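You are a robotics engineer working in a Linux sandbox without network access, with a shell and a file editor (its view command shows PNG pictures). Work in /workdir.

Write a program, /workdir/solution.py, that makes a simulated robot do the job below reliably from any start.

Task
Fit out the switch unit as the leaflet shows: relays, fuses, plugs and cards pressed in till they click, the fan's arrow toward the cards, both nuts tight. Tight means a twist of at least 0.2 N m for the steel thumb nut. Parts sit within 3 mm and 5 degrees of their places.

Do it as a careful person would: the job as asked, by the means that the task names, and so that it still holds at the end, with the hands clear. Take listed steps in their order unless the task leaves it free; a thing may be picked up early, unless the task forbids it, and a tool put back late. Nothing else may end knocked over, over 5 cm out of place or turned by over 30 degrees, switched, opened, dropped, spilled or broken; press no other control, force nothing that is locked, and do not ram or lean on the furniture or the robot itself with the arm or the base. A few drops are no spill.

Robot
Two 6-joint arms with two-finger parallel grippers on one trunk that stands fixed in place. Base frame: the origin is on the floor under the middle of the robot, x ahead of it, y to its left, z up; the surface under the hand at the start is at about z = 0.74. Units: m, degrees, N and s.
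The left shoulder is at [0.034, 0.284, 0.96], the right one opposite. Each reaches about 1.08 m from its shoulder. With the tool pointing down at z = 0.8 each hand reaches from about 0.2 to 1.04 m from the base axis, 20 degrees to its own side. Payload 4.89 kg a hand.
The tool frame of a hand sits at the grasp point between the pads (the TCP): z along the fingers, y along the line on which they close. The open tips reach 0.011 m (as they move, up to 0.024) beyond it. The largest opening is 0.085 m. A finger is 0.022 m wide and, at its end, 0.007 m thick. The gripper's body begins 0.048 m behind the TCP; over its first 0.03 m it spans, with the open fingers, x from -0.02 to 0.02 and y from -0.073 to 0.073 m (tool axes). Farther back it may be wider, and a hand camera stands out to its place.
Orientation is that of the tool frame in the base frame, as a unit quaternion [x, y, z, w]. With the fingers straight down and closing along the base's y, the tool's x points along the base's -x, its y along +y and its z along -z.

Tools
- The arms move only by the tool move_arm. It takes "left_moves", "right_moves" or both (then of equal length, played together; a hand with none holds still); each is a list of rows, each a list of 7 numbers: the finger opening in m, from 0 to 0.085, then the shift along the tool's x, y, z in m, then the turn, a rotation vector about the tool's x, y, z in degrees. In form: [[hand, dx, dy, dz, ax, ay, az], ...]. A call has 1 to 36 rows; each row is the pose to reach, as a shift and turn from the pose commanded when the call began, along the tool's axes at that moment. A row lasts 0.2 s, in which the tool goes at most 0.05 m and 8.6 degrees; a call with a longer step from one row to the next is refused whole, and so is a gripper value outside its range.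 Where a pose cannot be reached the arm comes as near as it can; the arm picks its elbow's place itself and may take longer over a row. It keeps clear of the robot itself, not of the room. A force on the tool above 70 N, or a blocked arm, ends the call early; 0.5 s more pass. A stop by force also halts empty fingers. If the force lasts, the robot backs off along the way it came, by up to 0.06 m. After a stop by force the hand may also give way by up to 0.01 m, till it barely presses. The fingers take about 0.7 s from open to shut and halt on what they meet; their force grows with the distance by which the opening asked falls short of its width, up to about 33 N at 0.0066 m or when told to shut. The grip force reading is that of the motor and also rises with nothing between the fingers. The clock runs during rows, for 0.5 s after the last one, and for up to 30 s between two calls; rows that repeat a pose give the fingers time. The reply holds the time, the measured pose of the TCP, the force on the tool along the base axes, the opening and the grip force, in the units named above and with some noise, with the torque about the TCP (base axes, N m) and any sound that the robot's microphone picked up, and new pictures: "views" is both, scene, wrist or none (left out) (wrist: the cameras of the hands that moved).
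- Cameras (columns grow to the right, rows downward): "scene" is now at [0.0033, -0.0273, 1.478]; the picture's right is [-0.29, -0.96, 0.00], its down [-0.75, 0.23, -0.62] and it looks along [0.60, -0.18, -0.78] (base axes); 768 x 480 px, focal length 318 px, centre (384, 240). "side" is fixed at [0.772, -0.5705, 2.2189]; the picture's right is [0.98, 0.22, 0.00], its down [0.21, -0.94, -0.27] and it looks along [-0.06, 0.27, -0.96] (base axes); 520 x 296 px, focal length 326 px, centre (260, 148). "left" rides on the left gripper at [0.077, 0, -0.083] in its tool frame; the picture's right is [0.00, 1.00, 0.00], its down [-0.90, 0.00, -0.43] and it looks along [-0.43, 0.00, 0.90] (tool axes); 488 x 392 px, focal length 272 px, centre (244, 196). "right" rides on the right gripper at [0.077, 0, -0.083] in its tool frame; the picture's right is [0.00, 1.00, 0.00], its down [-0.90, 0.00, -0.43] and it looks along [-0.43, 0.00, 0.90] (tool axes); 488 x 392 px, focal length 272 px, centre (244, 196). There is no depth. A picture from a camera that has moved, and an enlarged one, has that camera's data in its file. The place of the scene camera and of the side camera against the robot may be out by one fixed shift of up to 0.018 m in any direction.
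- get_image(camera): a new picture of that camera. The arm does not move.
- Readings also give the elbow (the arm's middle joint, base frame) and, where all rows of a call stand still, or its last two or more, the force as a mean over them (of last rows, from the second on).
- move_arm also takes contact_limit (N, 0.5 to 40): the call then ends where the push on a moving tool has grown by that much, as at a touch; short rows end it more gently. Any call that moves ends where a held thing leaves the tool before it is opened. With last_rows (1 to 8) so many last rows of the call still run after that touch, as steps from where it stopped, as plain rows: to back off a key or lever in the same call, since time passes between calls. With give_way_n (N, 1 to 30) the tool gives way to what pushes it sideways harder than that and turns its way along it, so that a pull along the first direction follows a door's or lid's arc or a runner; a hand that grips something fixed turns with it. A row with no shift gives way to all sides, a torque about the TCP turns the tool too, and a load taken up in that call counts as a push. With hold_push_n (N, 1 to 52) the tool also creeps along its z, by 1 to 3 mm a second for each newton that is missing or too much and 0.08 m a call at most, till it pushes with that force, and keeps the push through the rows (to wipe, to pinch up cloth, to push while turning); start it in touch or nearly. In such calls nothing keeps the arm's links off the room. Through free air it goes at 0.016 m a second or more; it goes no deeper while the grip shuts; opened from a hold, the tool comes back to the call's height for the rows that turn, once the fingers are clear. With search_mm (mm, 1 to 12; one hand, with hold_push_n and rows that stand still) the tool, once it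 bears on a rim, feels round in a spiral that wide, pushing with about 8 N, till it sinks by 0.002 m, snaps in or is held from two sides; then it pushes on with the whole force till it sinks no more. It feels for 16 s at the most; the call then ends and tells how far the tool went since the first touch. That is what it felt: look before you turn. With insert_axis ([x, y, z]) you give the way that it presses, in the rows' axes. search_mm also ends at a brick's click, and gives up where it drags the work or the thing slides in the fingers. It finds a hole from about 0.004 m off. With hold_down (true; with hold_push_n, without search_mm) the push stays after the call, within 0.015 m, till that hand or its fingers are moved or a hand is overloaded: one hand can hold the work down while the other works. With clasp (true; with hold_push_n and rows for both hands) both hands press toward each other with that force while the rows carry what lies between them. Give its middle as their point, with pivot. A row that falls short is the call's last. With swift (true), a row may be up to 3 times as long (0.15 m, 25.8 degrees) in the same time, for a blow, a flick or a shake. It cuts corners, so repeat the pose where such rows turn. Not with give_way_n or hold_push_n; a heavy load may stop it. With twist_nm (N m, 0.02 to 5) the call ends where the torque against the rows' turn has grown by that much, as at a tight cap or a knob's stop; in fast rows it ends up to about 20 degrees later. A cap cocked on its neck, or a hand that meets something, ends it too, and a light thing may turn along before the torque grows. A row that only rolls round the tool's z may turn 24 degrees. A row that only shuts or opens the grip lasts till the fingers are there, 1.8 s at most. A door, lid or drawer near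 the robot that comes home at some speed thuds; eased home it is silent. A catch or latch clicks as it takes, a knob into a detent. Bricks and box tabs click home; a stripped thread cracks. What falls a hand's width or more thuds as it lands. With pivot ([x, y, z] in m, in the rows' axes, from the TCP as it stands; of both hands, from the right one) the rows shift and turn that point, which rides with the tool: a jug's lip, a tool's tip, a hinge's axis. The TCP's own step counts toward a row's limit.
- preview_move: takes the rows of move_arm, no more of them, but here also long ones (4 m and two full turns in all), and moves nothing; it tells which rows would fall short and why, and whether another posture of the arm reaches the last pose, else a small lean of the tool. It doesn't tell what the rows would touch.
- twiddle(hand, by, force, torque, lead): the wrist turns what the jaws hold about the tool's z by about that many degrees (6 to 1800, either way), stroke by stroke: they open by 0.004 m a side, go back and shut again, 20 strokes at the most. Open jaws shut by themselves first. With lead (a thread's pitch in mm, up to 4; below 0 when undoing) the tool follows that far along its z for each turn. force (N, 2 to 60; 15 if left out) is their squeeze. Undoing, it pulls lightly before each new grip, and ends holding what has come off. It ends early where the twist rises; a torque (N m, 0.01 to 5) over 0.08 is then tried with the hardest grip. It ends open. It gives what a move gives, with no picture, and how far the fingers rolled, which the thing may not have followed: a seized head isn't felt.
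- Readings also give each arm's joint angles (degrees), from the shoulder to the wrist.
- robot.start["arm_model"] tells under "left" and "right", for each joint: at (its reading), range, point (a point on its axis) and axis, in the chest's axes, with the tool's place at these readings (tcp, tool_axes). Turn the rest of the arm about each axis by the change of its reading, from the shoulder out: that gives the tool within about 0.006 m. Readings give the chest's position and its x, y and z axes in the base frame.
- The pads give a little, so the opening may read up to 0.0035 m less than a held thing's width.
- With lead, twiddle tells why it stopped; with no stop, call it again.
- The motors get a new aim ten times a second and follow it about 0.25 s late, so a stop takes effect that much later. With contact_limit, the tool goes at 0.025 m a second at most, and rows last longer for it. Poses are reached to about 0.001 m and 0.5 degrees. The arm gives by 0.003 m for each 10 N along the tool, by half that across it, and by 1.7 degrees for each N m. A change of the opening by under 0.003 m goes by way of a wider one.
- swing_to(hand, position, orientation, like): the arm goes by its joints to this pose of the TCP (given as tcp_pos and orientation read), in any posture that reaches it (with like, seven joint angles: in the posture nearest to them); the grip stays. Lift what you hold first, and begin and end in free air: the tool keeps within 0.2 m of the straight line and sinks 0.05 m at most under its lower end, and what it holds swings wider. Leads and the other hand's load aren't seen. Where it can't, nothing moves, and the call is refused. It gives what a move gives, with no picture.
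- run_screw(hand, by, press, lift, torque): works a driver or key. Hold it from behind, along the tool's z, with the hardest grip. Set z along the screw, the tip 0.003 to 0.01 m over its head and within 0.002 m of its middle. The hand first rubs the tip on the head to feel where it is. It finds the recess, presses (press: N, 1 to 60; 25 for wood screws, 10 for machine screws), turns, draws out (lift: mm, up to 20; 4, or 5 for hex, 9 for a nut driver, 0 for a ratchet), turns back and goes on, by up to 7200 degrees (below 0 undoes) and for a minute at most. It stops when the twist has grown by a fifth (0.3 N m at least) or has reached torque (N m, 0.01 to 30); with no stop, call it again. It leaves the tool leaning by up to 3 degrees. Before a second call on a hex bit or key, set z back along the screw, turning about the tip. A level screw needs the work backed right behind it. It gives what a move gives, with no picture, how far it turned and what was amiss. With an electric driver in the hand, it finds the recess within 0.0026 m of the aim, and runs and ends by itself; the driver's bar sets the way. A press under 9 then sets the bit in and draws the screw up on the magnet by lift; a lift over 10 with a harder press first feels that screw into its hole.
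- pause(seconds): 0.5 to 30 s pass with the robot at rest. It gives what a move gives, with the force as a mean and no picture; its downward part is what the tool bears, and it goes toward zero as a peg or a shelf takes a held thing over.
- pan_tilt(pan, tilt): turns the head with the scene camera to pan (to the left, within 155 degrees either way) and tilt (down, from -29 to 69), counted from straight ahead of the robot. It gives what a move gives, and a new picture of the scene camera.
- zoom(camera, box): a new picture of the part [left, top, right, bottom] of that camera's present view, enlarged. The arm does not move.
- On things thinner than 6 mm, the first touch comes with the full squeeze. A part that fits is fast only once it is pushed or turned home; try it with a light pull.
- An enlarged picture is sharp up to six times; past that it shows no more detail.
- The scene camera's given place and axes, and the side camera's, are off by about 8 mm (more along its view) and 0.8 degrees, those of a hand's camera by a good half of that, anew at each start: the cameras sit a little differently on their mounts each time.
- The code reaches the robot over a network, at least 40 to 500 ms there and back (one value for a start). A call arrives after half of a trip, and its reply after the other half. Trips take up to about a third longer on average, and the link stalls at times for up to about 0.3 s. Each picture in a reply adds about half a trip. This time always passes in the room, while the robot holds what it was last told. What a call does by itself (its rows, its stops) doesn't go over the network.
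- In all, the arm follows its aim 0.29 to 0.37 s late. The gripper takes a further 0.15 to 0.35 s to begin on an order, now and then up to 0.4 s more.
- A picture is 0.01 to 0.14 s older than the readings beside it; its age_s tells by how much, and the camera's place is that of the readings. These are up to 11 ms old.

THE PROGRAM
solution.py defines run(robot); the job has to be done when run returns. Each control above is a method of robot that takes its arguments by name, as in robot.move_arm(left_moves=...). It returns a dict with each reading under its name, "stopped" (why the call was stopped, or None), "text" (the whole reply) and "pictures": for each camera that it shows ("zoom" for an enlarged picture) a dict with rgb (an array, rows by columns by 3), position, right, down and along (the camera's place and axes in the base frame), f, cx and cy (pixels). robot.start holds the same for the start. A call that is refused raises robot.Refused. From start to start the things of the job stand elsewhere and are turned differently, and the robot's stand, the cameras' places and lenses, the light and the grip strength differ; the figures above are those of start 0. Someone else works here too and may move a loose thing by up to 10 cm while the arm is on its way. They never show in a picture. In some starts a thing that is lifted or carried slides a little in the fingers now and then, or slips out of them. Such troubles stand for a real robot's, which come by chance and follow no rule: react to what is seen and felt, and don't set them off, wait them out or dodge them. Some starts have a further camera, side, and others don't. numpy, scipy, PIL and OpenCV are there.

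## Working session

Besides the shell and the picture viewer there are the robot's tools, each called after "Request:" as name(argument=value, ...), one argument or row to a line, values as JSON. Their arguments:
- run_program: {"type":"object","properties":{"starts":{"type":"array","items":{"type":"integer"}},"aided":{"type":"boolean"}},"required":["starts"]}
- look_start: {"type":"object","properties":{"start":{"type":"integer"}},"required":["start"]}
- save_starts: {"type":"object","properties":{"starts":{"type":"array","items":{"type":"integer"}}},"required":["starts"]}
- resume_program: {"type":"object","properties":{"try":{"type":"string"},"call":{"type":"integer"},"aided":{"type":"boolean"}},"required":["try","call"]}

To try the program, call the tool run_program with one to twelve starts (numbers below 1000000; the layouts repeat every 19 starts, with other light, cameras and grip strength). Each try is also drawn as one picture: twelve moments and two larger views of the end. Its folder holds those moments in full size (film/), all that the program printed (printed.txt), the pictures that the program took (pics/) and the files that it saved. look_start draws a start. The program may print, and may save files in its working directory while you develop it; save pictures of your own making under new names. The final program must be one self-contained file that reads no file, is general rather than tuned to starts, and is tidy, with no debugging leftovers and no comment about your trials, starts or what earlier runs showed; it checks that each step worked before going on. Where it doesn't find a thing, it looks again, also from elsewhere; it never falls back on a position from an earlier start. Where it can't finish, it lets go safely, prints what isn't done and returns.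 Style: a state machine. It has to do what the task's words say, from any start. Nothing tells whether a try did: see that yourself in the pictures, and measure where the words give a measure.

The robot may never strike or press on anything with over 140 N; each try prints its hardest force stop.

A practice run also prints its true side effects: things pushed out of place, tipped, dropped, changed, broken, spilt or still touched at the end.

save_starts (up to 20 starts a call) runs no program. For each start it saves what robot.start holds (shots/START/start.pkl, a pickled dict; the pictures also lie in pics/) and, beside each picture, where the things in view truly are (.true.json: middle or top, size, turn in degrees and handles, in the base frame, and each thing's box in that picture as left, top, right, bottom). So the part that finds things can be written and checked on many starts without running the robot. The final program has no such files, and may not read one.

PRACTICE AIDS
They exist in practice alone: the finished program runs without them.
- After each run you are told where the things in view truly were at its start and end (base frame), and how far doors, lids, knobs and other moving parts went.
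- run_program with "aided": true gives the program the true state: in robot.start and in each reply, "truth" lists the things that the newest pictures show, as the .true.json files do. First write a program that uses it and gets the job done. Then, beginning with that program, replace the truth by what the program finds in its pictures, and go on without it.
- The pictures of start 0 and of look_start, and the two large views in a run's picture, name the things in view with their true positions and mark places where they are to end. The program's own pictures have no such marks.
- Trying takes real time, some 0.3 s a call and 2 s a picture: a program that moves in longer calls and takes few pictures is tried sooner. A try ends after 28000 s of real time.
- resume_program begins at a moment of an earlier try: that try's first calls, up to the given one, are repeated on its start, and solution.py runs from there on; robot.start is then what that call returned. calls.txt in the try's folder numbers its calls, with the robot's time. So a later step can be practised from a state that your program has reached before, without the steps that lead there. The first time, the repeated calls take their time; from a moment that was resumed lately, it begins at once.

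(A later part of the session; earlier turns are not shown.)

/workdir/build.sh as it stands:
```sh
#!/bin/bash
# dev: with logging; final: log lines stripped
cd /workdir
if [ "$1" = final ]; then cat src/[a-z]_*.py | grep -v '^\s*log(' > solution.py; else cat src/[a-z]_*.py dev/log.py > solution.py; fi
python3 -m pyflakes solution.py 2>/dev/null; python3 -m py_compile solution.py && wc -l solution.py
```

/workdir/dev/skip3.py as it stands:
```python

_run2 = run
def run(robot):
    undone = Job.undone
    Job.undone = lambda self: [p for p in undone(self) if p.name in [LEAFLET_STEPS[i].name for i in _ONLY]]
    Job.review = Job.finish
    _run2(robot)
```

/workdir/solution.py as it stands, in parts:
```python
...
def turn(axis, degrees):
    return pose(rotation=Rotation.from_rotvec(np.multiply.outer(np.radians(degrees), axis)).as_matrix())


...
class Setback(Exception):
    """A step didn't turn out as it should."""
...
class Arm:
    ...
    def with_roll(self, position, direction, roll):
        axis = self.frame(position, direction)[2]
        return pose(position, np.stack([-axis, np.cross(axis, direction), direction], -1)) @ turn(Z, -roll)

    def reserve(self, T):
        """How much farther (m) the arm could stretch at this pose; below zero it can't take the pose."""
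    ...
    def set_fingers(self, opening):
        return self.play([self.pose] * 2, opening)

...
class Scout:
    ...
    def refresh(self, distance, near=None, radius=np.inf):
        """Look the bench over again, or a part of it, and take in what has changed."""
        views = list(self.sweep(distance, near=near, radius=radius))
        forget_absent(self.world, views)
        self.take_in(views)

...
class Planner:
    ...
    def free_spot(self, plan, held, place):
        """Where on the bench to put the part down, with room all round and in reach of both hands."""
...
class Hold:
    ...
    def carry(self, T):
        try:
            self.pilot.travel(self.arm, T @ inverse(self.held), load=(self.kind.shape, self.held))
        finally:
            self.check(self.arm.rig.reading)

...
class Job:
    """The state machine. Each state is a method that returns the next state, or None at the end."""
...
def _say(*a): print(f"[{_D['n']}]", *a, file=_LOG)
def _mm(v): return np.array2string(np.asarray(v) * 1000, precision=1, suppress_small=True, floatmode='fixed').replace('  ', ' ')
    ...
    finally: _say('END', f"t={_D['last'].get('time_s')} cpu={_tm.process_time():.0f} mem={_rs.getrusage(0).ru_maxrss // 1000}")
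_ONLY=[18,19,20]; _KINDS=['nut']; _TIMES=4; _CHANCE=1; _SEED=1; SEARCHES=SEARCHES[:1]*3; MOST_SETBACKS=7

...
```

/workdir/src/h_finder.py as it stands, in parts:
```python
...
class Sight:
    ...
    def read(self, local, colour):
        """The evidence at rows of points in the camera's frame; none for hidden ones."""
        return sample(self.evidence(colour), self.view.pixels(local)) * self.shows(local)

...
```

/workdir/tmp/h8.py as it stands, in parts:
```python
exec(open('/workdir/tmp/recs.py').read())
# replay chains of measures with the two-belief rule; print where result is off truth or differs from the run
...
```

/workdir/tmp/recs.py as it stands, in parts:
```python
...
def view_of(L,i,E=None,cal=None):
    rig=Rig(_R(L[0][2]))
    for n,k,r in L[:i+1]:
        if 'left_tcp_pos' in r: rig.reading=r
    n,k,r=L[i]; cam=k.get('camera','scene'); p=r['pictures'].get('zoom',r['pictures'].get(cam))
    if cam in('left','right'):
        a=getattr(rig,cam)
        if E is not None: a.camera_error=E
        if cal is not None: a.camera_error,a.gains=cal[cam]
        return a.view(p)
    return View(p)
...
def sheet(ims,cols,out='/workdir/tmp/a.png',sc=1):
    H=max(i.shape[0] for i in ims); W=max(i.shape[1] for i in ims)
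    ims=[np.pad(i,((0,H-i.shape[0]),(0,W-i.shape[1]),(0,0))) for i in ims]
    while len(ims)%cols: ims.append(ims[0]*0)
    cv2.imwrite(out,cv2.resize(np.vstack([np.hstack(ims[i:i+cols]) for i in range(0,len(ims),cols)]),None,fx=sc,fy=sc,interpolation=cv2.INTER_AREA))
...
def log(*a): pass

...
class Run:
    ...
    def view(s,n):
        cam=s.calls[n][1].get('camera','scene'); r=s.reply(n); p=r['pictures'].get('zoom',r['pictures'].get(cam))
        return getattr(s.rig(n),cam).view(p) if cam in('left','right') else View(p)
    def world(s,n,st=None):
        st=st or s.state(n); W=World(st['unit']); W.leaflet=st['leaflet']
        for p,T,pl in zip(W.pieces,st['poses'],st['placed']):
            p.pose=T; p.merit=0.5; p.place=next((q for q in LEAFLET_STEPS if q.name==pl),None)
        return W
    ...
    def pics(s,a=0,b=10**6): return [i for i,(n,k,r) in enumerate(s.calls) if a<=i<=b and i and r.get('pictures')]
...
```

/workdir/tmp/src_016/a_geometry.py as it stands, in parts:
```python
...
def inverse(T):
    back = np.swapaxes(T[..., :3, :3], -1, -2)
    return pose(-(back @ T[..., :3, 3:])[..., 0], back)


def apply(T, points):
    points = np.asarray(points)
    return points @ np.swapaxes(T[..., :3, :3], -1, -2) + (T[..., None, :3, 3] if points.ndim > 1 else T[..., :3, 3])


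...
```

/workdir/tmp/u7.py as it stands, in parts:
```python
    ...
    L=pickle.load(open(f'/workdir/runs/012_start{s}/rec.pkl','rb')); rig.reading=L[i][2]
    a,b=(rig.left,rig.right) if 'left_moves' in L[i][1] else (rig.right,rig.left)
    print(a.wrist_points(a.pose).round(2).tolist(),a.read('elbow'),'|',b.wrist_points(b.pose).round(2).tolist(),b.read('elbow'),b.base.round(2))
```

Request:
run_program(
  starts=[2,3,4,6],
  aided=true,
)

```text
start 2: the program crashed; ended at 107 s after 57 calls; force stops 0; side effects: none; picture: runs/019_start2/film.png
truly, at the start (base frame, m): black fan cassette middle [0.526, -0.329, 0.77], turned -61.0 degrees; grey air filter middle [0.766, -0.494, 0.774], turned -93.0 degrees; blue retaining bar middle [0.653, -0.404, 0.745], turned -72.0 degrees; orange relay middle [0.491, 0.215, 0.763], turned -91.0 degrees; blue relay middle [0.511, 0.137, 0.763], turned -14.0 degrees; orange relay middle [0.728, 0.153, 0.763], turned 19.0 degrees; blue relay middle [0.596, -0.009, 0.763], turned 1.0 degrees; orange blade fuse middle [0.698, 0.21, 0.744], turned 151.0 degrees; red blade fuse middle [0.544, 0.061, 0.744], turned -43.0 degrees; yellow blade fuse middle [0.565, 0.133, 0.744], turned 67.0 degrees; blue blade fuse middle [0.67, 0.369, 0.762], turned -95.0 degrees; long link plug middle [0.806, 0.168, 0.758], turned -155.0 degrees; short link plug middle [0.931, 0.309, 0.758], turned -36.0 degrees; medium link plug middle [0.854, 0.146, 0.758], turned 165.0 degrees; red plug-in card middle [0.769, -0.421, 0.789], turned -93.0 degrees; white plug-in card middle [0.768, -0.458, 0.789], turned -93.0 degrees
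truly, at the end (base frame, m): black fan cassette middle [0.526, -0.329, 0.77], turned -61.0 degrees; grey air filter middle [0.766, -0.494, 0.774], turned -93.0 degrees; blue retaining bar middle [0.653, -0.404, 0.745], turned -72.0 degrees; orange relay middle [0.491, 0.215, 0.763], turned -91.0 degrees; blue relay middle [0.511, 0.137, 0.763], turned -14.0 degrees; orange relay middle [0.728, 0.153, 0.763], turned 19.0 degrees; blue relay middle [0.596, -0.009, 0.763], turned 1.0 degrees; orange blade fuse middle [0.698, 0.21, 0.744], turned 151.0 degrees; red blade fuse middle [0.544, 0.061, 0.744], turned -43.0 degrees; yellow blade fuse middle [0.565, 0.133, 0.744], turned 67.0 degrees; blue blade fuse middle [0.67, 0.369, 0.762], turned -95.0 degrees; long link plug middle [0.806, 0.168, 0.758], turned -155.0 degrees; short link plug middle [0.931, 0.309, 0.758], turned -36.0 degrees; medium link plug middle [0.854, 0.146, 0.758], turned 165.0 degrees; red plug-in card middle [0.769, -0.421, 0.789], turned -93.0 degrees; white plug-in card middle [0.768, -0.458, 0.789], turned -93.0 degrees
Traceback (most recent call last):
  File "solution.py", line 2382, in run
    _run2(robot)
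    ~~~~~^^^^^^^
  File "solution.py", line 2372, in run
    try: _job_run(_Rec(robot))
         ~~~~~~~~^^^^^^^^^^^^^
  File "solution.py", line 2294, in run
    Job(robot).run()
    ~~~~~~~~~~~~~~^^
  File "solution.py", line 2116, in run
    state = state()
  File "solution.py", line 2150, in select
    if not self.undone():
           ~~~~~~~~~~~^^
  File "solution.py", line 2380, in <lambda>
    Job.undone = lambda self: [p for p in undone(self) if p.name in [LEAFLET_STEPS[i].name for i in _ONLY]]
                                                                     ~~~~~~~~~~~~~^^^
IndexError: list index out of range

start 3: the program crashed; ended at 87 s after 57 calls; force stops 0; side effects: none; picture: runs/019_start3/film.png
truly, at the start (base frame, m): black fan cassette middle [0.452, -0.379, 0.77], turned 111.0 degrees; grey air filter middle [0.7, -0.553, 0.774], turned -94.0 degrees; blue retaining bar middle [0.597, -0.436, 0.745], turned -77.0 degrees; orange relay middle [0.827, 0.058, 0.763], turned 153.0 degrees; blue relay middle [0.783, 0.267, 0.763], turned -28.0 degrees; orange relay middle [0.779, 0.026, 0.763], turned 157.0 degrees; blue relay middle [0.486, 0.109, 0.763], turned 32.0 degrees; orange blade fuse middle [0.43, -0.011, 0.744], turned 50.0 degrees; red blade fuse middle [0.539, 0.003, 0.744], turned -178.0 degrees; yellow blade fuse middle [0.538, -0.057, 0.744], turned 111.0 degrees; blue blade fuse middle [0.554, 0.313, 0.744], turned -152.0 degrees; long link plug middle [0.495, 0.173, 0.758], turned -132.0 degrees; short link plug middle [0.517, 0.266, 0.758], turned -67.0 degrees; medium link plug middle [0.903, 0.086, 0.758], turned -81.0 degrees; red plug-in card middle [0.705, -0.48, 0.789], turned -94.0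 degrees; white plug-in card middle [0.702, -0.517, 0.789], turned -94.0 degrees
truly, at the end (base frame, m): black fan cassette middle [0.452, -0.379, 0.77], turned 111.0 degrees; grey air filter middle [0.7, -0.553, 0.774], turned -94.0 degrees; blue retaining bar middle [0.597, -0.436, 0.745], turned -77.0 degrees; orange relay middle [0.827, 0.058, 0.763], turned 153.0 degrees; blue relay middle [0.783, 0.267, 0.763], turned -28.0 degrees; orange relay middle [0.779, 0.026, 0.763], turned 157.0 degrees; blue relay middle [0.486, 0.109, 0.763], turned 32.0 degrees; orange blade fuse middle [0.43, -0.011, 0.744], turned 50.0 degrees; red blade fuse middle [0.539, 0.003, 0.744], turned -178.0 degrees; yellow blade fuse middle [0.538, -0.057, 0.744], turned 111.0 degrees; blue blade fuse middle [0.554, 0.313, 0.744], turned -152.0 degrees; long link plug middle [0.495, 0.173, 0.758], turned -132.0 degrees; short link plug middle [0.517, 0.266, 0.758], turned -67.0 degrees; medium link plug middle [0.903, 0.086, 0.758], turned -81.0 degrees; red plug-in card middle [0.705, -0.48, 0.789], turned -94.0 degrees; white plug-in card middle [0.702, -0.517, 0.789], turned -94.0 degrees
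Traceback (most recent call last):
  File "solution.py", line 2382, in run
    _run2(robot)
    ~~~~~^^^^^^^
  File "solution.py", line 2372, in run
    try: _job_run(_Rec(robot))
         ~~~~~~~~^^^^^^^^^^^^^
  File "solution.py", line 2294, in run
    Job(robot).run()
    ~~~~~~~~~~~~~~^^
  File "solution.py", line 2116, in run
    state = state()
  File "solution.py", line 2150, in select
    if not self.undone():
           ~~~~~~~~~~~^^
  File "solution.py", line 2380, in <lambda>
    Job.undone = lambda self: [p for p in undone(self) if p.name in [LEAFLET_STEPS[i].name for i in _ONLY]]
                                                                     ~~~~~~~~~~~~~^^^
IndexError: list index out of range

start 4: the program crashed; ended at 99 s after 63 calls; force stops 0; side effects: none; picture: runs/019_start4/film.png
truly, at the start (base frame, m): black fan cassette middle [0.728, -0.496, 0.77], turned -135.0 degrees; grey air filter middle [0.832, -0.385, 0.774], turned -90.0 degrees; blue retaining bar middle [0.692, -0.336, 0.745], turned -89.0 degrees; orange relay middle [0.867, 0.207, 0.763], turned -5.0 degrees; blue relay middle [0.637, 0.094, 0.763], turned 60.0 degrees; orange relay middle [0.941, 0.163, 0.763], turned -139.0 degrees; blue relay middle [0.588, 0.416, 0.763], turned 179.0 degrees; orange blade fuse middle [0.553, 0.038, 0.744], turned 24.0 degrees; red blade fuse middle [0.643, 0.409, 0.744], turned 152.0 degrees; yellow blade fuse middle [0.796, 0.202, 0.744], turned -88.0 degrees; blue blade fuse middle [0.636, 0.264, 0.744], turned 2.0 degrees; long link plug middle [0.896, 0.341, 0.758], turned -32.0 degrees; short link plug middle [0.572, 0.16, 0.758], turned -119.0 degrees; medium link plug middle [0.893, 0.409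, 0.758], turned 30.0 degrees; red plug-in card middle [0.832, -0.312, 0.789], turned -90.0 degrees; white plug-in card middle [0.832, -0.349, 0.789], turned -90.0 degrees
truly, at the end (base frame, m): black fan cassette middle [0.728, -0.496, 0.77], turned -135.0 degrees; grey air filter middle [0.832, -0.385, 0.774], turned -90.0 degrees; blue retaining bar middle [0.692, -0.336, 0.745], turned -89.0 degrees; orange relay middle [0.867, 0.207, 0.763], turned -5.0 degrees; blue relay middle [0.637, 0.094, 0.763], turned 60.0 degrees; orange relay middle [0.941, 0.163, 0.763], turned -139.0 degrees; blue relay middle [0.588, 0.416, 0.763], turned 179.0 degrees; orange blade fuse middle [0.553, 0.038, 0.744], turned 24.0 degrees; red blade fuse middle [0.643, 0.409, 0.744], turned 152.0 degrees; yellow blade fuse middle [0.796, 0.202, 0.744], turned -88.0 degrees; blue blade fuse middle [0.636, 0.264, 0.744], turned 2.0 degrees; long link plug middle [0.896, 0.341, 0.758], turned -32.0 degrees; short link plug middle [0.572, 0.16, 0.758], turned -119.0 degrees; medium link plug middle [0.893, 0.409, 0.758], turned 30.0 degrees; red plug-in card middle [0.832, -0.312, 0.789], turned -90.0 degrees; white plug-in card middle [0.832, -0.349, 0.789], turned -90.0 degrees
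Traceback (most recent call last):
  File "solution.py", line 2382, in run
    _run2(robot)
    ~~~~~^^^^^^^
  File "solution.py", line 2372, in run
    try: _job_run(_Rec(robot))
         ~~~~~~~~^^^^^^^^^^^^^
  File "solution.py", line 2294, in run
    Job(robot).run()
    ~~~~~~~~~~~~~~^^
  File "solution.py", line 2116, in run
    state = state()
  File "solution.py", line 2150, in select
    if not self.undone():
           ~~~~~~~~~~~^^
  File "solution.py", line 2380, in <lambda>
    Job.undone = lambda self: [p for p in undone(self) if p.name in [LEAFLET_STEPS[i].name for i in _ONLY]]
                                                                     ~~~~~~~~~~~~~^^^
IndexError: list index out of range

start 6: the program crashed; ended at 118 s after 63 calls; force stops 0; side effects: none; picture: runs/019_start6/film.png
truly, at the start (base frame, m): black fan cassette middle [0.471, -0.273, 0.77], turned 78.0 degrees; grey air filter middle [0.716, -0.354, 0.774], turned -88.0 degrees; blue retaining bar middle [0.589, -0.297, 0.745], turned -93.0 degrees; orange relay middle [0.522, 0.415, 0.763], turned -20.0 degrees; blue relay middle [0.613, 0.508, 0.763], turned 65.0 degrees; orange relay middle [0.47, 0.144, 0.763], turned -132.0 degrees; blue relay middle [0.412, 0.25, 0.763], turned 131.0 degrees; orange blade fuse middle [0.892, 0.404, 0.744], turned 91.0 degrees; red blade fuse middle [0.644, 0.249, 0.749], turned -24.0 degrees; yellow blade fuse middle [0.54, 0.105, 0.744], turned -9.0 degrees; blue blade fuse middle [0.538, 0.175, 0.744], turned -144.0 degrees; long link plug middle [0.894, 0.29, 0.758], turned 140.0 degrees; short link plug middle [0.864, 0.35, 0.758], turned 138.0 degrees; medium link plug middle [0.845, 0.253, 0.758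], turned 177.0 degrees; red plug-in card middle [0.713, -0.281, 0.789], turned -88.0 degrees; white plug-in card middle [0.715, -0.318, 0.789], turned -88.0 degrees
truly, at the end (base frame, m): black fan cassette middle [0.471, -0.273, 0.77], turned 78.0 degrees; grey air filter middle [0.716, -0.354, 0.774], turned -88.0 degrees; blue retaining bar middle [0.589, -0.297, 0.745], turned -93.0 degrees; orange relay middle [0.522, 0.415, 0.763], turned -20.0 degrees; blue relay middle [0.613, 0.508, 0.763], turned 65.0 degrees; orange relay middle [0.47, 0.144, 0.763], turned -132.0 degrees; blue relay middle [0.412, 0.25, 0.763], turned 131.0 degrees; orange blade fuse middle [0.892, 0.404, 0.744], turned 91.0 degrees; red blade fuse middle [0.644, 0.249, 0.749], turned -24.0 degrees; yellow blade fuse middle [0.54, 0.105, 0.744], turned -9.0 degrees; blue blade fuse middle [0.538, 0.175, 0.744], turned -144.0 degrees; long link plug middle [0.894, 0.29, 0.758], turned 140.0 degrees; short link plug middle [0.864, 0.35, 0.758], turned 138.0 degrees; medium link plug middle [0.845, 0.253, 0.758], turned 177.0 degrees; red plug-in card middle [0.713, -0.281, 0.789], turned -88.0 degrees; white plug-in card middle [0.715, -0.318, 0.789], turned -88.0 degrees
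Traceback (most recent call last):
  File "solution.py", line 2382, in run
    _run2(robot)
    ~~~~~^^^^^^^
  File "solution.py", line 2372, in run
    try: _job_run(_Rec(robot))
         ~~~~~~~~^^^^^^^^^^^^^
  File "solution.py", line 2294, in run
    Job(robot).run()
    ~~~~~~~~~~~~~~^^
  File "solution.py", line 2116, in run
    state = state()
  File "solution.py", line 2150, in select
    if not self.undone():
           ~~~~~~~~~~~^^
  File "solution.py", line 2380, in <lambda>
    Job.undone = lambda self: [p for p in undone(self) if p.name in [LEAFLET_STEPS[i].name for i in _ONLY]]
                                                                     ~~~~~~~~~~~~~^^^
IndexError: list index out of range
```

```bash
cd /workdir && sed -i "s/_ONLY=\[18,19,20\]; _KINDS=\['nut'\]; _TIMES=4/_ONLY=[18]; _KINDS=['nut']; _TIMES=14/; s/MOST_SETBACKS=7/MOST_SETBACKS=9/" solution.py && grep -n "^_ONLY" solution.py
```

```text
2375:_ONLY=[18]; _KINDS=['nut']; _TIMES=14; _CHANCE=1; _SEED=1; SEARCHES=SEARCHES[:1]*3; MOST_SETBACKS=9
```

Request:
run_program(
  starts=[2,3,4,6],
  aided=true,
)

```text
start 2: the program ran to its end; ended at 370 s after 190 calls; force stops 0; side effects: none; picture: runs/020_start2/film.png
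truly, at the start (base frame, m): black fan cassette middle [0.526, -0.329, 0.77], turned -61.0 degrees; grey air filter middle [0.766, -0.494, 0.774], turned -93.0 degrees; blue retaining bar middle [0.653, -0.404, 0.745], turned -72.0 degrees; orange relay middle [0.491, 0.215, 0.763], turned -91.0 degrees; blue relay middle [0.511, 0.137, 0.763], turned -14.0 degrees; orange relay middle [0.728, 0.153, 0.763], turned 19.0 degrees; blue relay middle [0.596, -0.009, 0.763], turned 1.0 degrees; orange blade fuse middle [0.698, 0.21, 0.744], turned 151.0 degrees; red blade fuse middle [0.544, 0.061, 0.744], turned -43.0 degrees; yellow blade fuse middle [0.565, 0.133, 0.744], turned 67.0 degrees; blue blade fuse middle [0.67, 0.369, 0.762], turned -95.0 degrees; long link plug middle [0.806, 0.168, 0.758], turned -155.0 degrees; short link plug middle [0.931, 0.309, 0.758], turned -36.0 degrees; medium link plug middle [0.854, 0.146, 0.758], turned 165.0 degrees; red plug-in card middle [0.769, -0.421, 0.789], turned -93.0 degrees; white plug-in card middle [0.768, -0.458, 0.789], turned -93.0 degrees
truly, at the end (base frame, m): black fan cassette middle [0.526, -0.329, 0.77], turned -61.0 degrees; grey air filter middle [0.766, -0.494, 0.774], turned -93.0 degrees; blue retaining bar middle [0.653, -0.404, 0.745], turned -72.0 degrees; orange relay middle [0.491, 0.215, 0.763], turned -91.0 degrees; blue relay middle [0.511, 0.137, 0.763], turned -14.0 degrees; orange relay middle [0.728, 0.153, 0.763], turned 19.0 degrees; blue relay middle [0.596, -0.009, 0.763], turned 1.0 degrees; orange blade fuse middle [0.698, 0.21, 0.744], turned 151.0 degrees; red blade fuse middle [0.544, 0.061, 0.744], turned -43.0 degrees; yellow blade fuse middle [0.565, 0.133, 0.744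], turned 67.0 degrees; blue blade fuse middle [0.67, 0.369, 0.762], turned -95.0 degrees; long link plug middle [0.806, 0.168, 0.758], turned -155.0 degrees; short link plug middle [0.931, 0.309, 0.758], turned -36.0 degrees; medium link plug middle [0.854, 0.146, 0.758], turned 165.0 degrees; red plug-in card middle [0.769, -0.421, 0.789], turned -93.0 degrees; white plug-in card middle [0.768, -0.458, 0.789], turned -93.0 degrees
left nut: the nut has slipped out
left nut: the nut has slipped out
left nut: the nut is nowhere to be seen
left nut: the nut is nowhere to be seen
not done: left nut

start 3: the program ran to its end; ended at 399 s after 246 calls; force stops 0; side effects: none; picture: runs/020_start3/film.png
truly, at the start (base frame, m): black fan cassette middle [0.452, -0.379, 0.77], turned 111.0 degrees; grey air filter middle [0.7, -0.553, 0.774], turned -94.0 degrees; blue retaining bar middle [0.597, -0.436, 0.745], turned -77.0 degrees; orange relay middle [0.827, 0.058, 0.763], turned 153.0 degrees; blue relay middle [0.783, 0.267, 0.763], turned -28.0 degrees; orange relay middle [0.779, 0.026, 0.763], turned 157.0 degrees; blue relay middle [0.486, 0.109, 0.763], turned 32.0 degrees; orange blade fuse middle [0.43, -0.011, 0.744], turned 50.0 degrees; red blade fuse middle [0.539, 0.003, 0.744], turned -178.0 degrees; yellow blade fuse middle [0.538, -0.057, 0.744], turned 111.0 degrees; blue blade fuse middle [0.554, 0.313, 0.744], turned -152.0 degrees; long link plug middle [0.495, 0.173, 0.758], turned -132.0 degrees; short link plug middle [0.517, 0.266, 0.758], turned -67.0 degrees; medium link plug middle [0.903, 0.086, 0.758], turned -81.0 degrees; red plug-in card middle [0.705, -0.48, 0.789], turned -94.0 degrees; white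 plug-in card middle [0.702, -0.517, 0.789], turned -94.0 degrees
truly, at the end (base frame, m): black fan cassette middle [0.452, -0.379, 0.77], turned 111.0 degrees; grey air filter middle [0.7, -0.553, 0.774], turned -94.0 degrees; blue retaining bar middle [0.597, -0.436, 0.745], turned -77.0 degrees; orange relay middle [0.827, 0.058, 0.763], turned 153.0 degrees; blue relay middle [0.783, 0.267, 0.763], turned -28.0 degrees; orange relay middle [0.78, 0.027, 0.763], turned 156.0 degrees; blue relay middle [0.486, 0.109, 0.763], turned 32.0 degrees; orange blade fuse middle [0.43, -0.011, 0.744], turned 50.0 degrees; red blade fuse middle [0.539, 0.003, 0.744], turned -178.0 degrees; yellow blade fuse middle [0.538, -0.057, 0.744], turned 111.0 degrees; blue blade fuse middle [0.554, 0.313, 0.744], turned -152.0 degrees; long link plug middle [0.495, 0.173, 0.758], turned -132.0 degrees; short link plug middle [0.517, 0.266, 0.758], turned -67.0 degrees; medium link plug middle [0.903, 0.086, 0.758], turned -81.0 degrees; red plug-in card middle [0.705, -0.48, 0.789], turned -94.0 degrees; white plug-in card middle [0.702, -0.517, 0.789], turned -94.0 degrees
left nut: the nut has slipped out
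left nut: the nut is nowhere to be seen
left nut: the nut is nowhere to be seen
left nut: the nut is nowhere to be seen
not done: left nut

start 4: the program ran to its end; ended at 400 s after 225 calls; force stops 0; side effects: none; picture: runs/020_start4/film.png
truly, at the start (base frame, m): black fan cassette middle [0.728, -0.496, 0.77], turned -135.0 degrees; grey air filter middle [0.832, -0.385, 0.774], turned -90.0 degrees; blue retaining bar middle [0.692, -0.336, 0.745], turned -89.0 degrees; orange relay middle [0.867, 0.207, 0.763], turned -5.0 degrees; blue relay middle [0.637, 0.094, 0.763], turned 60.0 degrees; orange relay middle [0.941, 0.163, 0.763], turned -139.0 degrees; blue relay middle [0.588, 0.416, 0.763], turned 179.0 degrees; orange blade fuse middle [0.553, 0.038, 0.744], turned 24.0 degrees; red blade fuse middle [0.643, 0.409, 0.744], turned 152.0 degrees; yellow blade fuse middle [0.796, 0.202, 0.744], turned -88.0 degrees; blue blade fuse middle [0.636, 0.264, 0.744], turned 2.0 degrees; long link plug middle [0.896, 0.341, 0.758], turned -32.0 degrees; short link plug middle [0.572, 0.16, 0.758], turned -119.0 degrees; medium link plug middle [0.893, 0.409, 0.758], turned 30.0 degrees; red plug-in card middle [0.832, -0.312, 0.789], turned -90.0 degrees; white plug-in card middle [0.832, -0.349, 0.789], turned -90.0 degrees
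truly, at the end (base frame, m): black fan cassette middle [0.728, -0.496, 0.77], turned -135.0 degrees; grey air filter middle [0.832, -0.385, 0.774], turned -90.0 degrees; blue retaining bar middle [0.692, -0.336, 0.745], turned -89.0 degrees; orange relay middle [0.867, 0.207, 0.763], turned -5.0 degrees; blue relay middle [0.637, 0.094, 0.763], turned 60.0 degrees; orange relay middle [0.941, 0.163, 0.763], turned -139.0 degrees; blue relay middle [0.588, 0.416, 0.763], turned 179.0 degrees; orange blade fuse middle [0.553, 0.038, 0.744], turned 24.0 degrees; red blade fuse middle [0.643, 0.409, 0.744], turned 152.0 degrees; yellow blade fuse middle [0.796, 0.202, 0.744], turned -88.0 degrees; blue blade fuse middle [0.636, 0.264, 0.744], turned 2.0 degrees; long link plug middle [0.896, 0.341, 0.758], turned -32.0 degrees; short link plug middle [0.572, 0.16, 0.758], turned -119.0 degrees; medium link plug middle [0.893, 0.409, 0.758], turned 30.0 degrees; red plug-in card middle [0.832, -0.312, 0.789], turned -90.0 degrees; white plug-in card middle [0.832, -0.349, 0.789], turned -90.0 degrees
left nut: the nut has slipped out
left nut: the nut has slipped out
left nut: the nut is nowhere to be seen
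left nut: the nut is nowhere to be seen
not done: left nut

start 6: the program ran to its end; ended at 557 s after 255 calls; force stops 0; side effects: none; picture: runs/020_start6/film.png
truly, at the start (base frame, m): black fan cassette middle [0.471, -0.273, 0.77], turned 78.0 degrees; grey air filter middle [0.716, -0.354, 0.774], turned -88.0 degrees; blue retaining bar middle [0.589, -0.297, 0.745], turned -93.0 degrees; orange relay middle [0.522, 0.415, 0.763], turned -20.0 degrees; blue relay middle [0.613, 0.508, 0.763], turned 65.0 degrees; orange relay middle [0.47, 0.144, 0.763], turned -132.0 degrees; blue relay middle [0.412, 0.25, 0.763], turned 131.0 degrees; orange blade fuse middle [0.892, 0.404, 0.744], turned 91.0 degrees; red blade fuse middle [0.644, 0.249, 0.749], turned -24.0 degrees; yellow blade fuse middle [0.54, 0.105, 0.744], turned -9.0 degrees; blue blade fuse middle [0.538, 0.175, 0.744], turned -144.0 degrees; long link plug middle [0.894, 0.29, 0.758], turned 140.0 degrees; short link plug middle [0.864, 0.35, 0.758], turned 138.0 degrees; medium link plug middle [0.845, 0.253, 0.758], turned 177.0 degrees; red plug-in card middle [0.713, -0.281, 0.789], turned -88.0 degrees; white plug-in card middle [0.715, -0.318, 0.789], turned -88.0 degrees
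truly, at the end (base frame, m): black fan cassette middle [0.471, -0.273, 0.77], turned 78.0 degrees; grey air filter middle [0.716, -0.354, 0.774], turned -88.0 degrees; blue retaining bar middle [0.589, -0.297, 0.745], turned -93.0 degrees; orange relay middle [0.522, 0.415, 0.763], turned -20.0 degrees; blue relay middle [0.613, 0.508, 0.763], turned 65.0 degrees; orange relay middle [0.47, 0.144, 0.763], turned -132.0 degrees; blue relay middle [0.412, 0.25, 0.763], turned 131.0 degrees; orange blade fuse middle [0.892, 0.404, 0.744], turned 91.0 degrees; red blade fuse middle [0.644, 0.249, 0.749], turned -24.0 degrees; yellow blade fuse middle [0.54, 0.105, 0.744], turned -9.0 degrees; blue blade fuse middle [0.538, 0.175, 0.744], turned -144.0 degrees; long link plug middle [0.894, 0.29, 0.758], turned 140.0 degrees; short link plug middle [0.864, 0.35, 0.758], turned 138.0 degrees; medium link plug middle [0.845, 0.253, 0.758], turned 177.0 degrees; red plug-in card middle [0.713, -0.281, 0.789], turned -88.0 degrees; white plug-in card middle [0.715, -0.318, 0.789], turned -88.0 degrees
left nut: the nut has slipped out
left nut: the nut has slipped out
left nut: the nut is nowhere to be seen
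left nut: the nut is nowhere to be seen
not done: left nut
```

```bash
cd /workdir && export OMP_NUM_THREADS=1 OPENBLAS_NUM_THREADS=1; for s in 2 3 4 6; do echo == $s; grep "DROPPED\|seen nut\|SETBACK\|thud" runs/020_start$s/log.txt | cut -c1-110; done; python3 - <<'E'
exec(open('tmp/recs.py').read())
import re
ims=[]
for s in (2,3,4,6):
    R=Run(f'020_start{s}')
    for l in open(f'runs/020_start{s}/log.txt'):
        if 'DROPPED' in l:
            n=int(l[1:l.index(']')]); m=R.pics(n)[0]; im=R.view(m).rgb[:,:,::-1].copy(); cv2.putText(im,f'{s}:{m}',(4,16),0,0.6,(0,0,255),2); ims.append(im)
sheet(ims,4,sc=0.8)
E
```

```text
== 2
[57]   seen nut p0.61 q0.64 off 0 at [ 142.2 -192.9  10.6] 
[67]   ! move_arm heard: thud
[67] DROPPED nut [-92.9 11.3 146.5]
[68] SETBACK the nut has slipped out
[75]   seen nut p0.52 q0.61 off 0 at [ 222.5 -273.7  10.6] 
[84] DROPPED nut [-159.8  71.8 157.7]
[85] SETBACK the nut has slipped out
[142] SETBACK the nut is nowhere to be seen
[189] SETBACK the nut is nowhere to be seen
== 3
[57]   seen nut p0.55 q0.54 off 0 at [343.9 137.5 10.6] 
[66]   ! move_arm heard: thud
[66] DROPPED nut [-35.8 90.1 157.0]
[67] SETBACK the nut has slipped out
[74]   seen nut p0.13 q0.59 off 0 at [ 268.9 -274.2  10.6] 
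[94]   seen nut p0.22 q0.37 off 50 at [-144.5 116.0  17.0] 
[128] SETBACK the nut is nowhere to be seen
[153]   seen nut p0.21 q0.32 off 0 at [-145.9 113.7  10.6] 
[188] SETBACK the nut is nowhere to be seen
[213]   seen nut p0.22 q0.39 off 36 at [-145.3 108.2  16.2] 
[245] SETBACK the nut is nowhere to be seen
== 4
[64]   seen nut p0.46 q0.54 off 0 at [ 121.3 -112.1  10.6] 
[74]   ! move_arm heard: thud
[74] DROPPED nut [-91.6 27.7 147.6]
[75] SETBACK the nut has slipped out
[82]   seen nut p0.76 q0.62 off 0 at [ 287.7 -152.1  10.6] 
[91]   ! move_arm heard: thud
[91] DROPPED nut [-162.7  72.5 154.9]
[92] SETBACK the nut has slipped out
[163] SETBACK the nut is nowhere to be seen
[224] SETBACK the nut is nowhere to be seen
== 6
[66]   seen nut p0.49 q0.44 off 0 at [ 463.4 -236.2  10.6] 
[82]   seen nut p0.50 q0.44 off 0 at [ 50.6 -219.6  10.6] 
[92] DROPPED nut [-114.0  5.9 147.4]
[93] SETBACK the nut has slipped out
[101]   seen nut p0.44 q0.53 off 0 at [485.5 62.3 10.6] 
[117]   seen nut p0.61 q0.45 off 0 at [ 51.6 -220.0  10.6] 
[127] DROPPED nut [-160.8  70.5 154.7]
[128] SETBACK the nut has slipped out
[191] SETBACK the nut is nowhere to be seen
[254] SETBACK the nut is nowhere to be seen
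```

View /workdir/tmp/a.png

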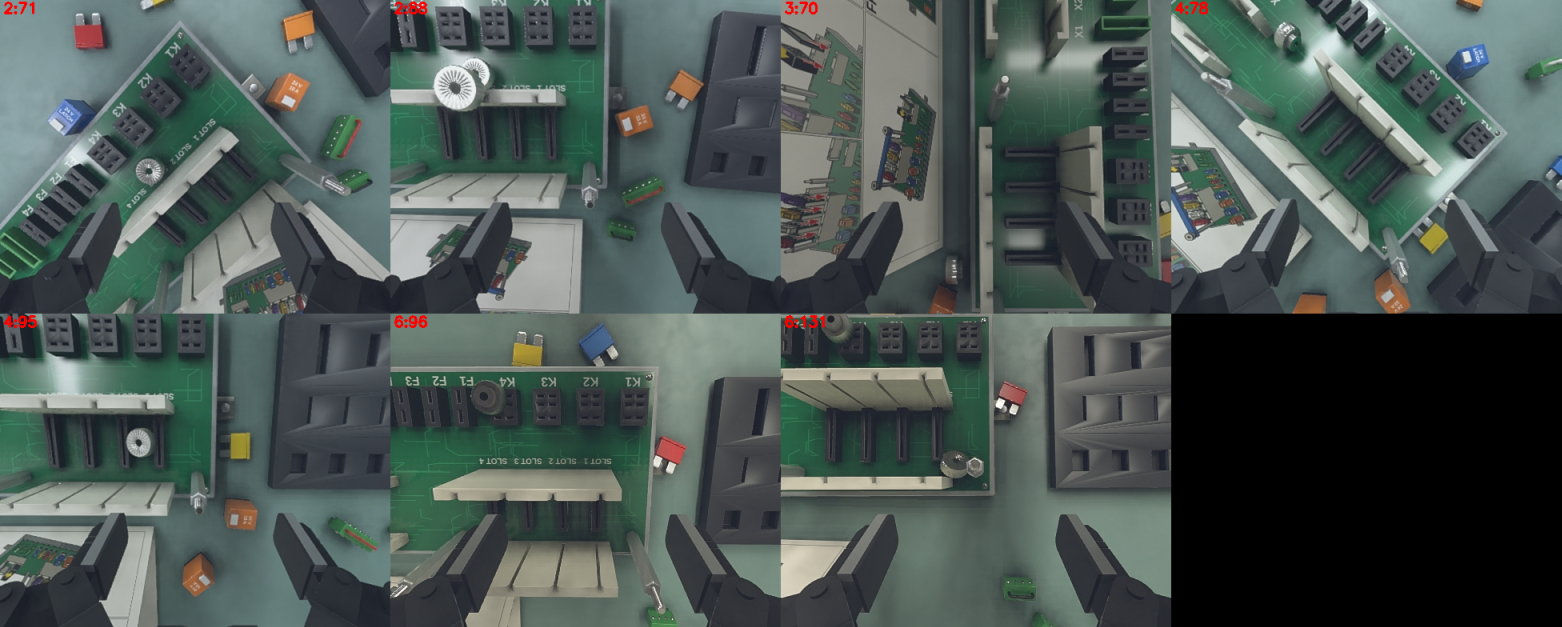

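```bash
cd /workdir && export OMP_NUM_THREADS=1 OPENBLAS_NUM_THREADS=1; cat > tmp/d1.py <<'E'
exec(open('/workdir/tmp/recs.py').read())
for d in sys.argv[1:]:
    L=open(f'runs/{d}/log.txt').read().split('\n')
    ev=[(int(l[1:l.index(']')]),l.split('the ')[1].split(' has')[0]) for l in L if 'has slipped out' in l]
    grips=[int(l[1:l.index(']')]) for l in L if ' gripped ' in l]
    if not ev: print(d,'none',len(grips)); continue
    R=Run(d)
    for n,name in ev:
        g=max(x for x in grips if x<=n); k=R.calls[n][1]; arm='left' if 'left_moves' in k else 'right'
        W=R.world(n); r=R.calls[n][2]; r0=R.calls[g][2]
        if 'left_tcp_pos' not in r: continue
        p,p0=(apply(inverse(W.bench),np.array(x[arm+'_tcp_pos'])) for x in (r,r0))
        print(d,n,name,'pick#',grips.index(g)+1,'calls after grip',n-g,'dt %.1f'%(r['time_s']-r0['time_s']),'from',np.round(p0*1000),'at',np.round(p*1000),'rows',len(k.get(arm+'_moves',[])),(r['stopped'] or '')[:18],r.get('heard'))
E
python3 tmp/d1.py $(cd runs; ls -d 013_* 014_* 015_* 016_* 017_* 018_* 2>/dev/null | while read d; do [ -f $d/rec.pks ] && echo $d; done) 2>&1 | grep -v " none " | cut -c1-190
```

```text
016_start15 403 medium plug pick# 15 calls after grip 3 dt 4.9 from [-160.  185.   39.] at [ 10.  57. 208.] rows 21 stopped in row 12  thud
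016_start49 113 orange relay pick# 3 calls after grip 3 dt 5.0 from [-450.  -74.   47.] at [-150.  -62.  158.] rows 16 stopped in row 12  thud
016_start49 260 red fuse pick# 8 calls after grip 3 dt 4.9 from [-211.   17.   31.] at [-181.  -35.  139.] rows 24 stopped in row 8 ( None
016_start50 161 blue relay pick# 5 calls after grip 3 dt 4.9 from [  49. -219.   40.] at [   7. -144.  121.] rows 17 stopped in row 10  thud
016_start57 385 medium plug pick# 15 calls after grip 3 dt 5.1 from [-197. -142.   39.] at [  1. -96. 147.] rows 18 stopped in row 11  thud
018_start58 379 blue fuse pick# 12 calls after grip 3 dt 7.9 from [-444.   -2.   24.] at [  51. -316.  110.] rows 26 stopped in row 23  None
018_start58 792 nut pick# 28 calls after grip 3 dt 5.3 from [ 305. -167.   29.] at [ 226. -101.  200.] rows 36 stopped in row 14  thud
018_start67 381 medium plug pick# 14 calls after grip 3 dt 5.1 from [-175. -151.   40.] at [ -73. -123.  150.] rows 29 stopped in row 12  thud
018_start67 619 nut pick# 23 calls after grip 1 dt 1.5 from [231. -36.  29.] at [232. -37.  79.] rows 4  None
018_start68 394 medium plug pick# 14 calls after grip 3 dt 4.9 from [-360. -203.   39.] at [-186. -152.  149.] rows 24 stopped in row 11  thud
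018_start70 428 medium plug pick# 17 calls after grip 3 dt 10.7 from [-235.  -16.   31.] at [ -30. -231.   55.] rows 29 stopped in row 29  thud
018_start70 688 nut pick# 27 calls after grip 3 dt 5.0 from [ 146. -179.   29.] at [ 130. -169.  200.] rows 36 stopped in row 8 ( None
```

```bash
cd /workdir && cat > dev/drop2.py <<'E'

# dev only: tumble the nuts onto the bench
_rng = np.random.default_rng()
def _ins(self):
    hold = self.hold; arm = hold.arm
    p = self.planner.free_spot(hold.plan, hold.held, None)[:3, 3] + Z * _rng.uniform(0.06, 0.14)
    T = arm.with_roll(p, -Z, 0.0) @ turn(Y, _rng.choice([-1, 1]) * _rng.uniform(25, 60))
    if arm.reserve(T) < 0: T = arm.with_roll(p, -Z, 0.0)
    hold.carry(T @ hold.held); arm.set_fingers(0.04)
    _say('DROPPED', _mm(apply(inverse(self.world.bench), p))); arm.set_fingers(0)
    raise Setback('slipped')
Job.insert = _ins
E
./build.sh && echo "_ONLY=[18]; SEARCHES=SEARCHES[:1]*1; MOST_SETBACKS=6" >> solution.py && cat dev/skip3.py dev/drop2.py >> solution.py && cat >> solution.py <<'E'
_rec=Job.recover
def _rec2(self):
    r=_rec(self)
    p=self.piece.last_seen
    if p is not None and self.piece.missing:
        _say('SWEEP'); self.scout.refresh(0.22,p,0.15); _say('SWEPT'); self.piece.last_seen=None
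    return r
Job.recover=_rec2
Job.search=Job.finish
E
```

```text
2374 solution.py
```

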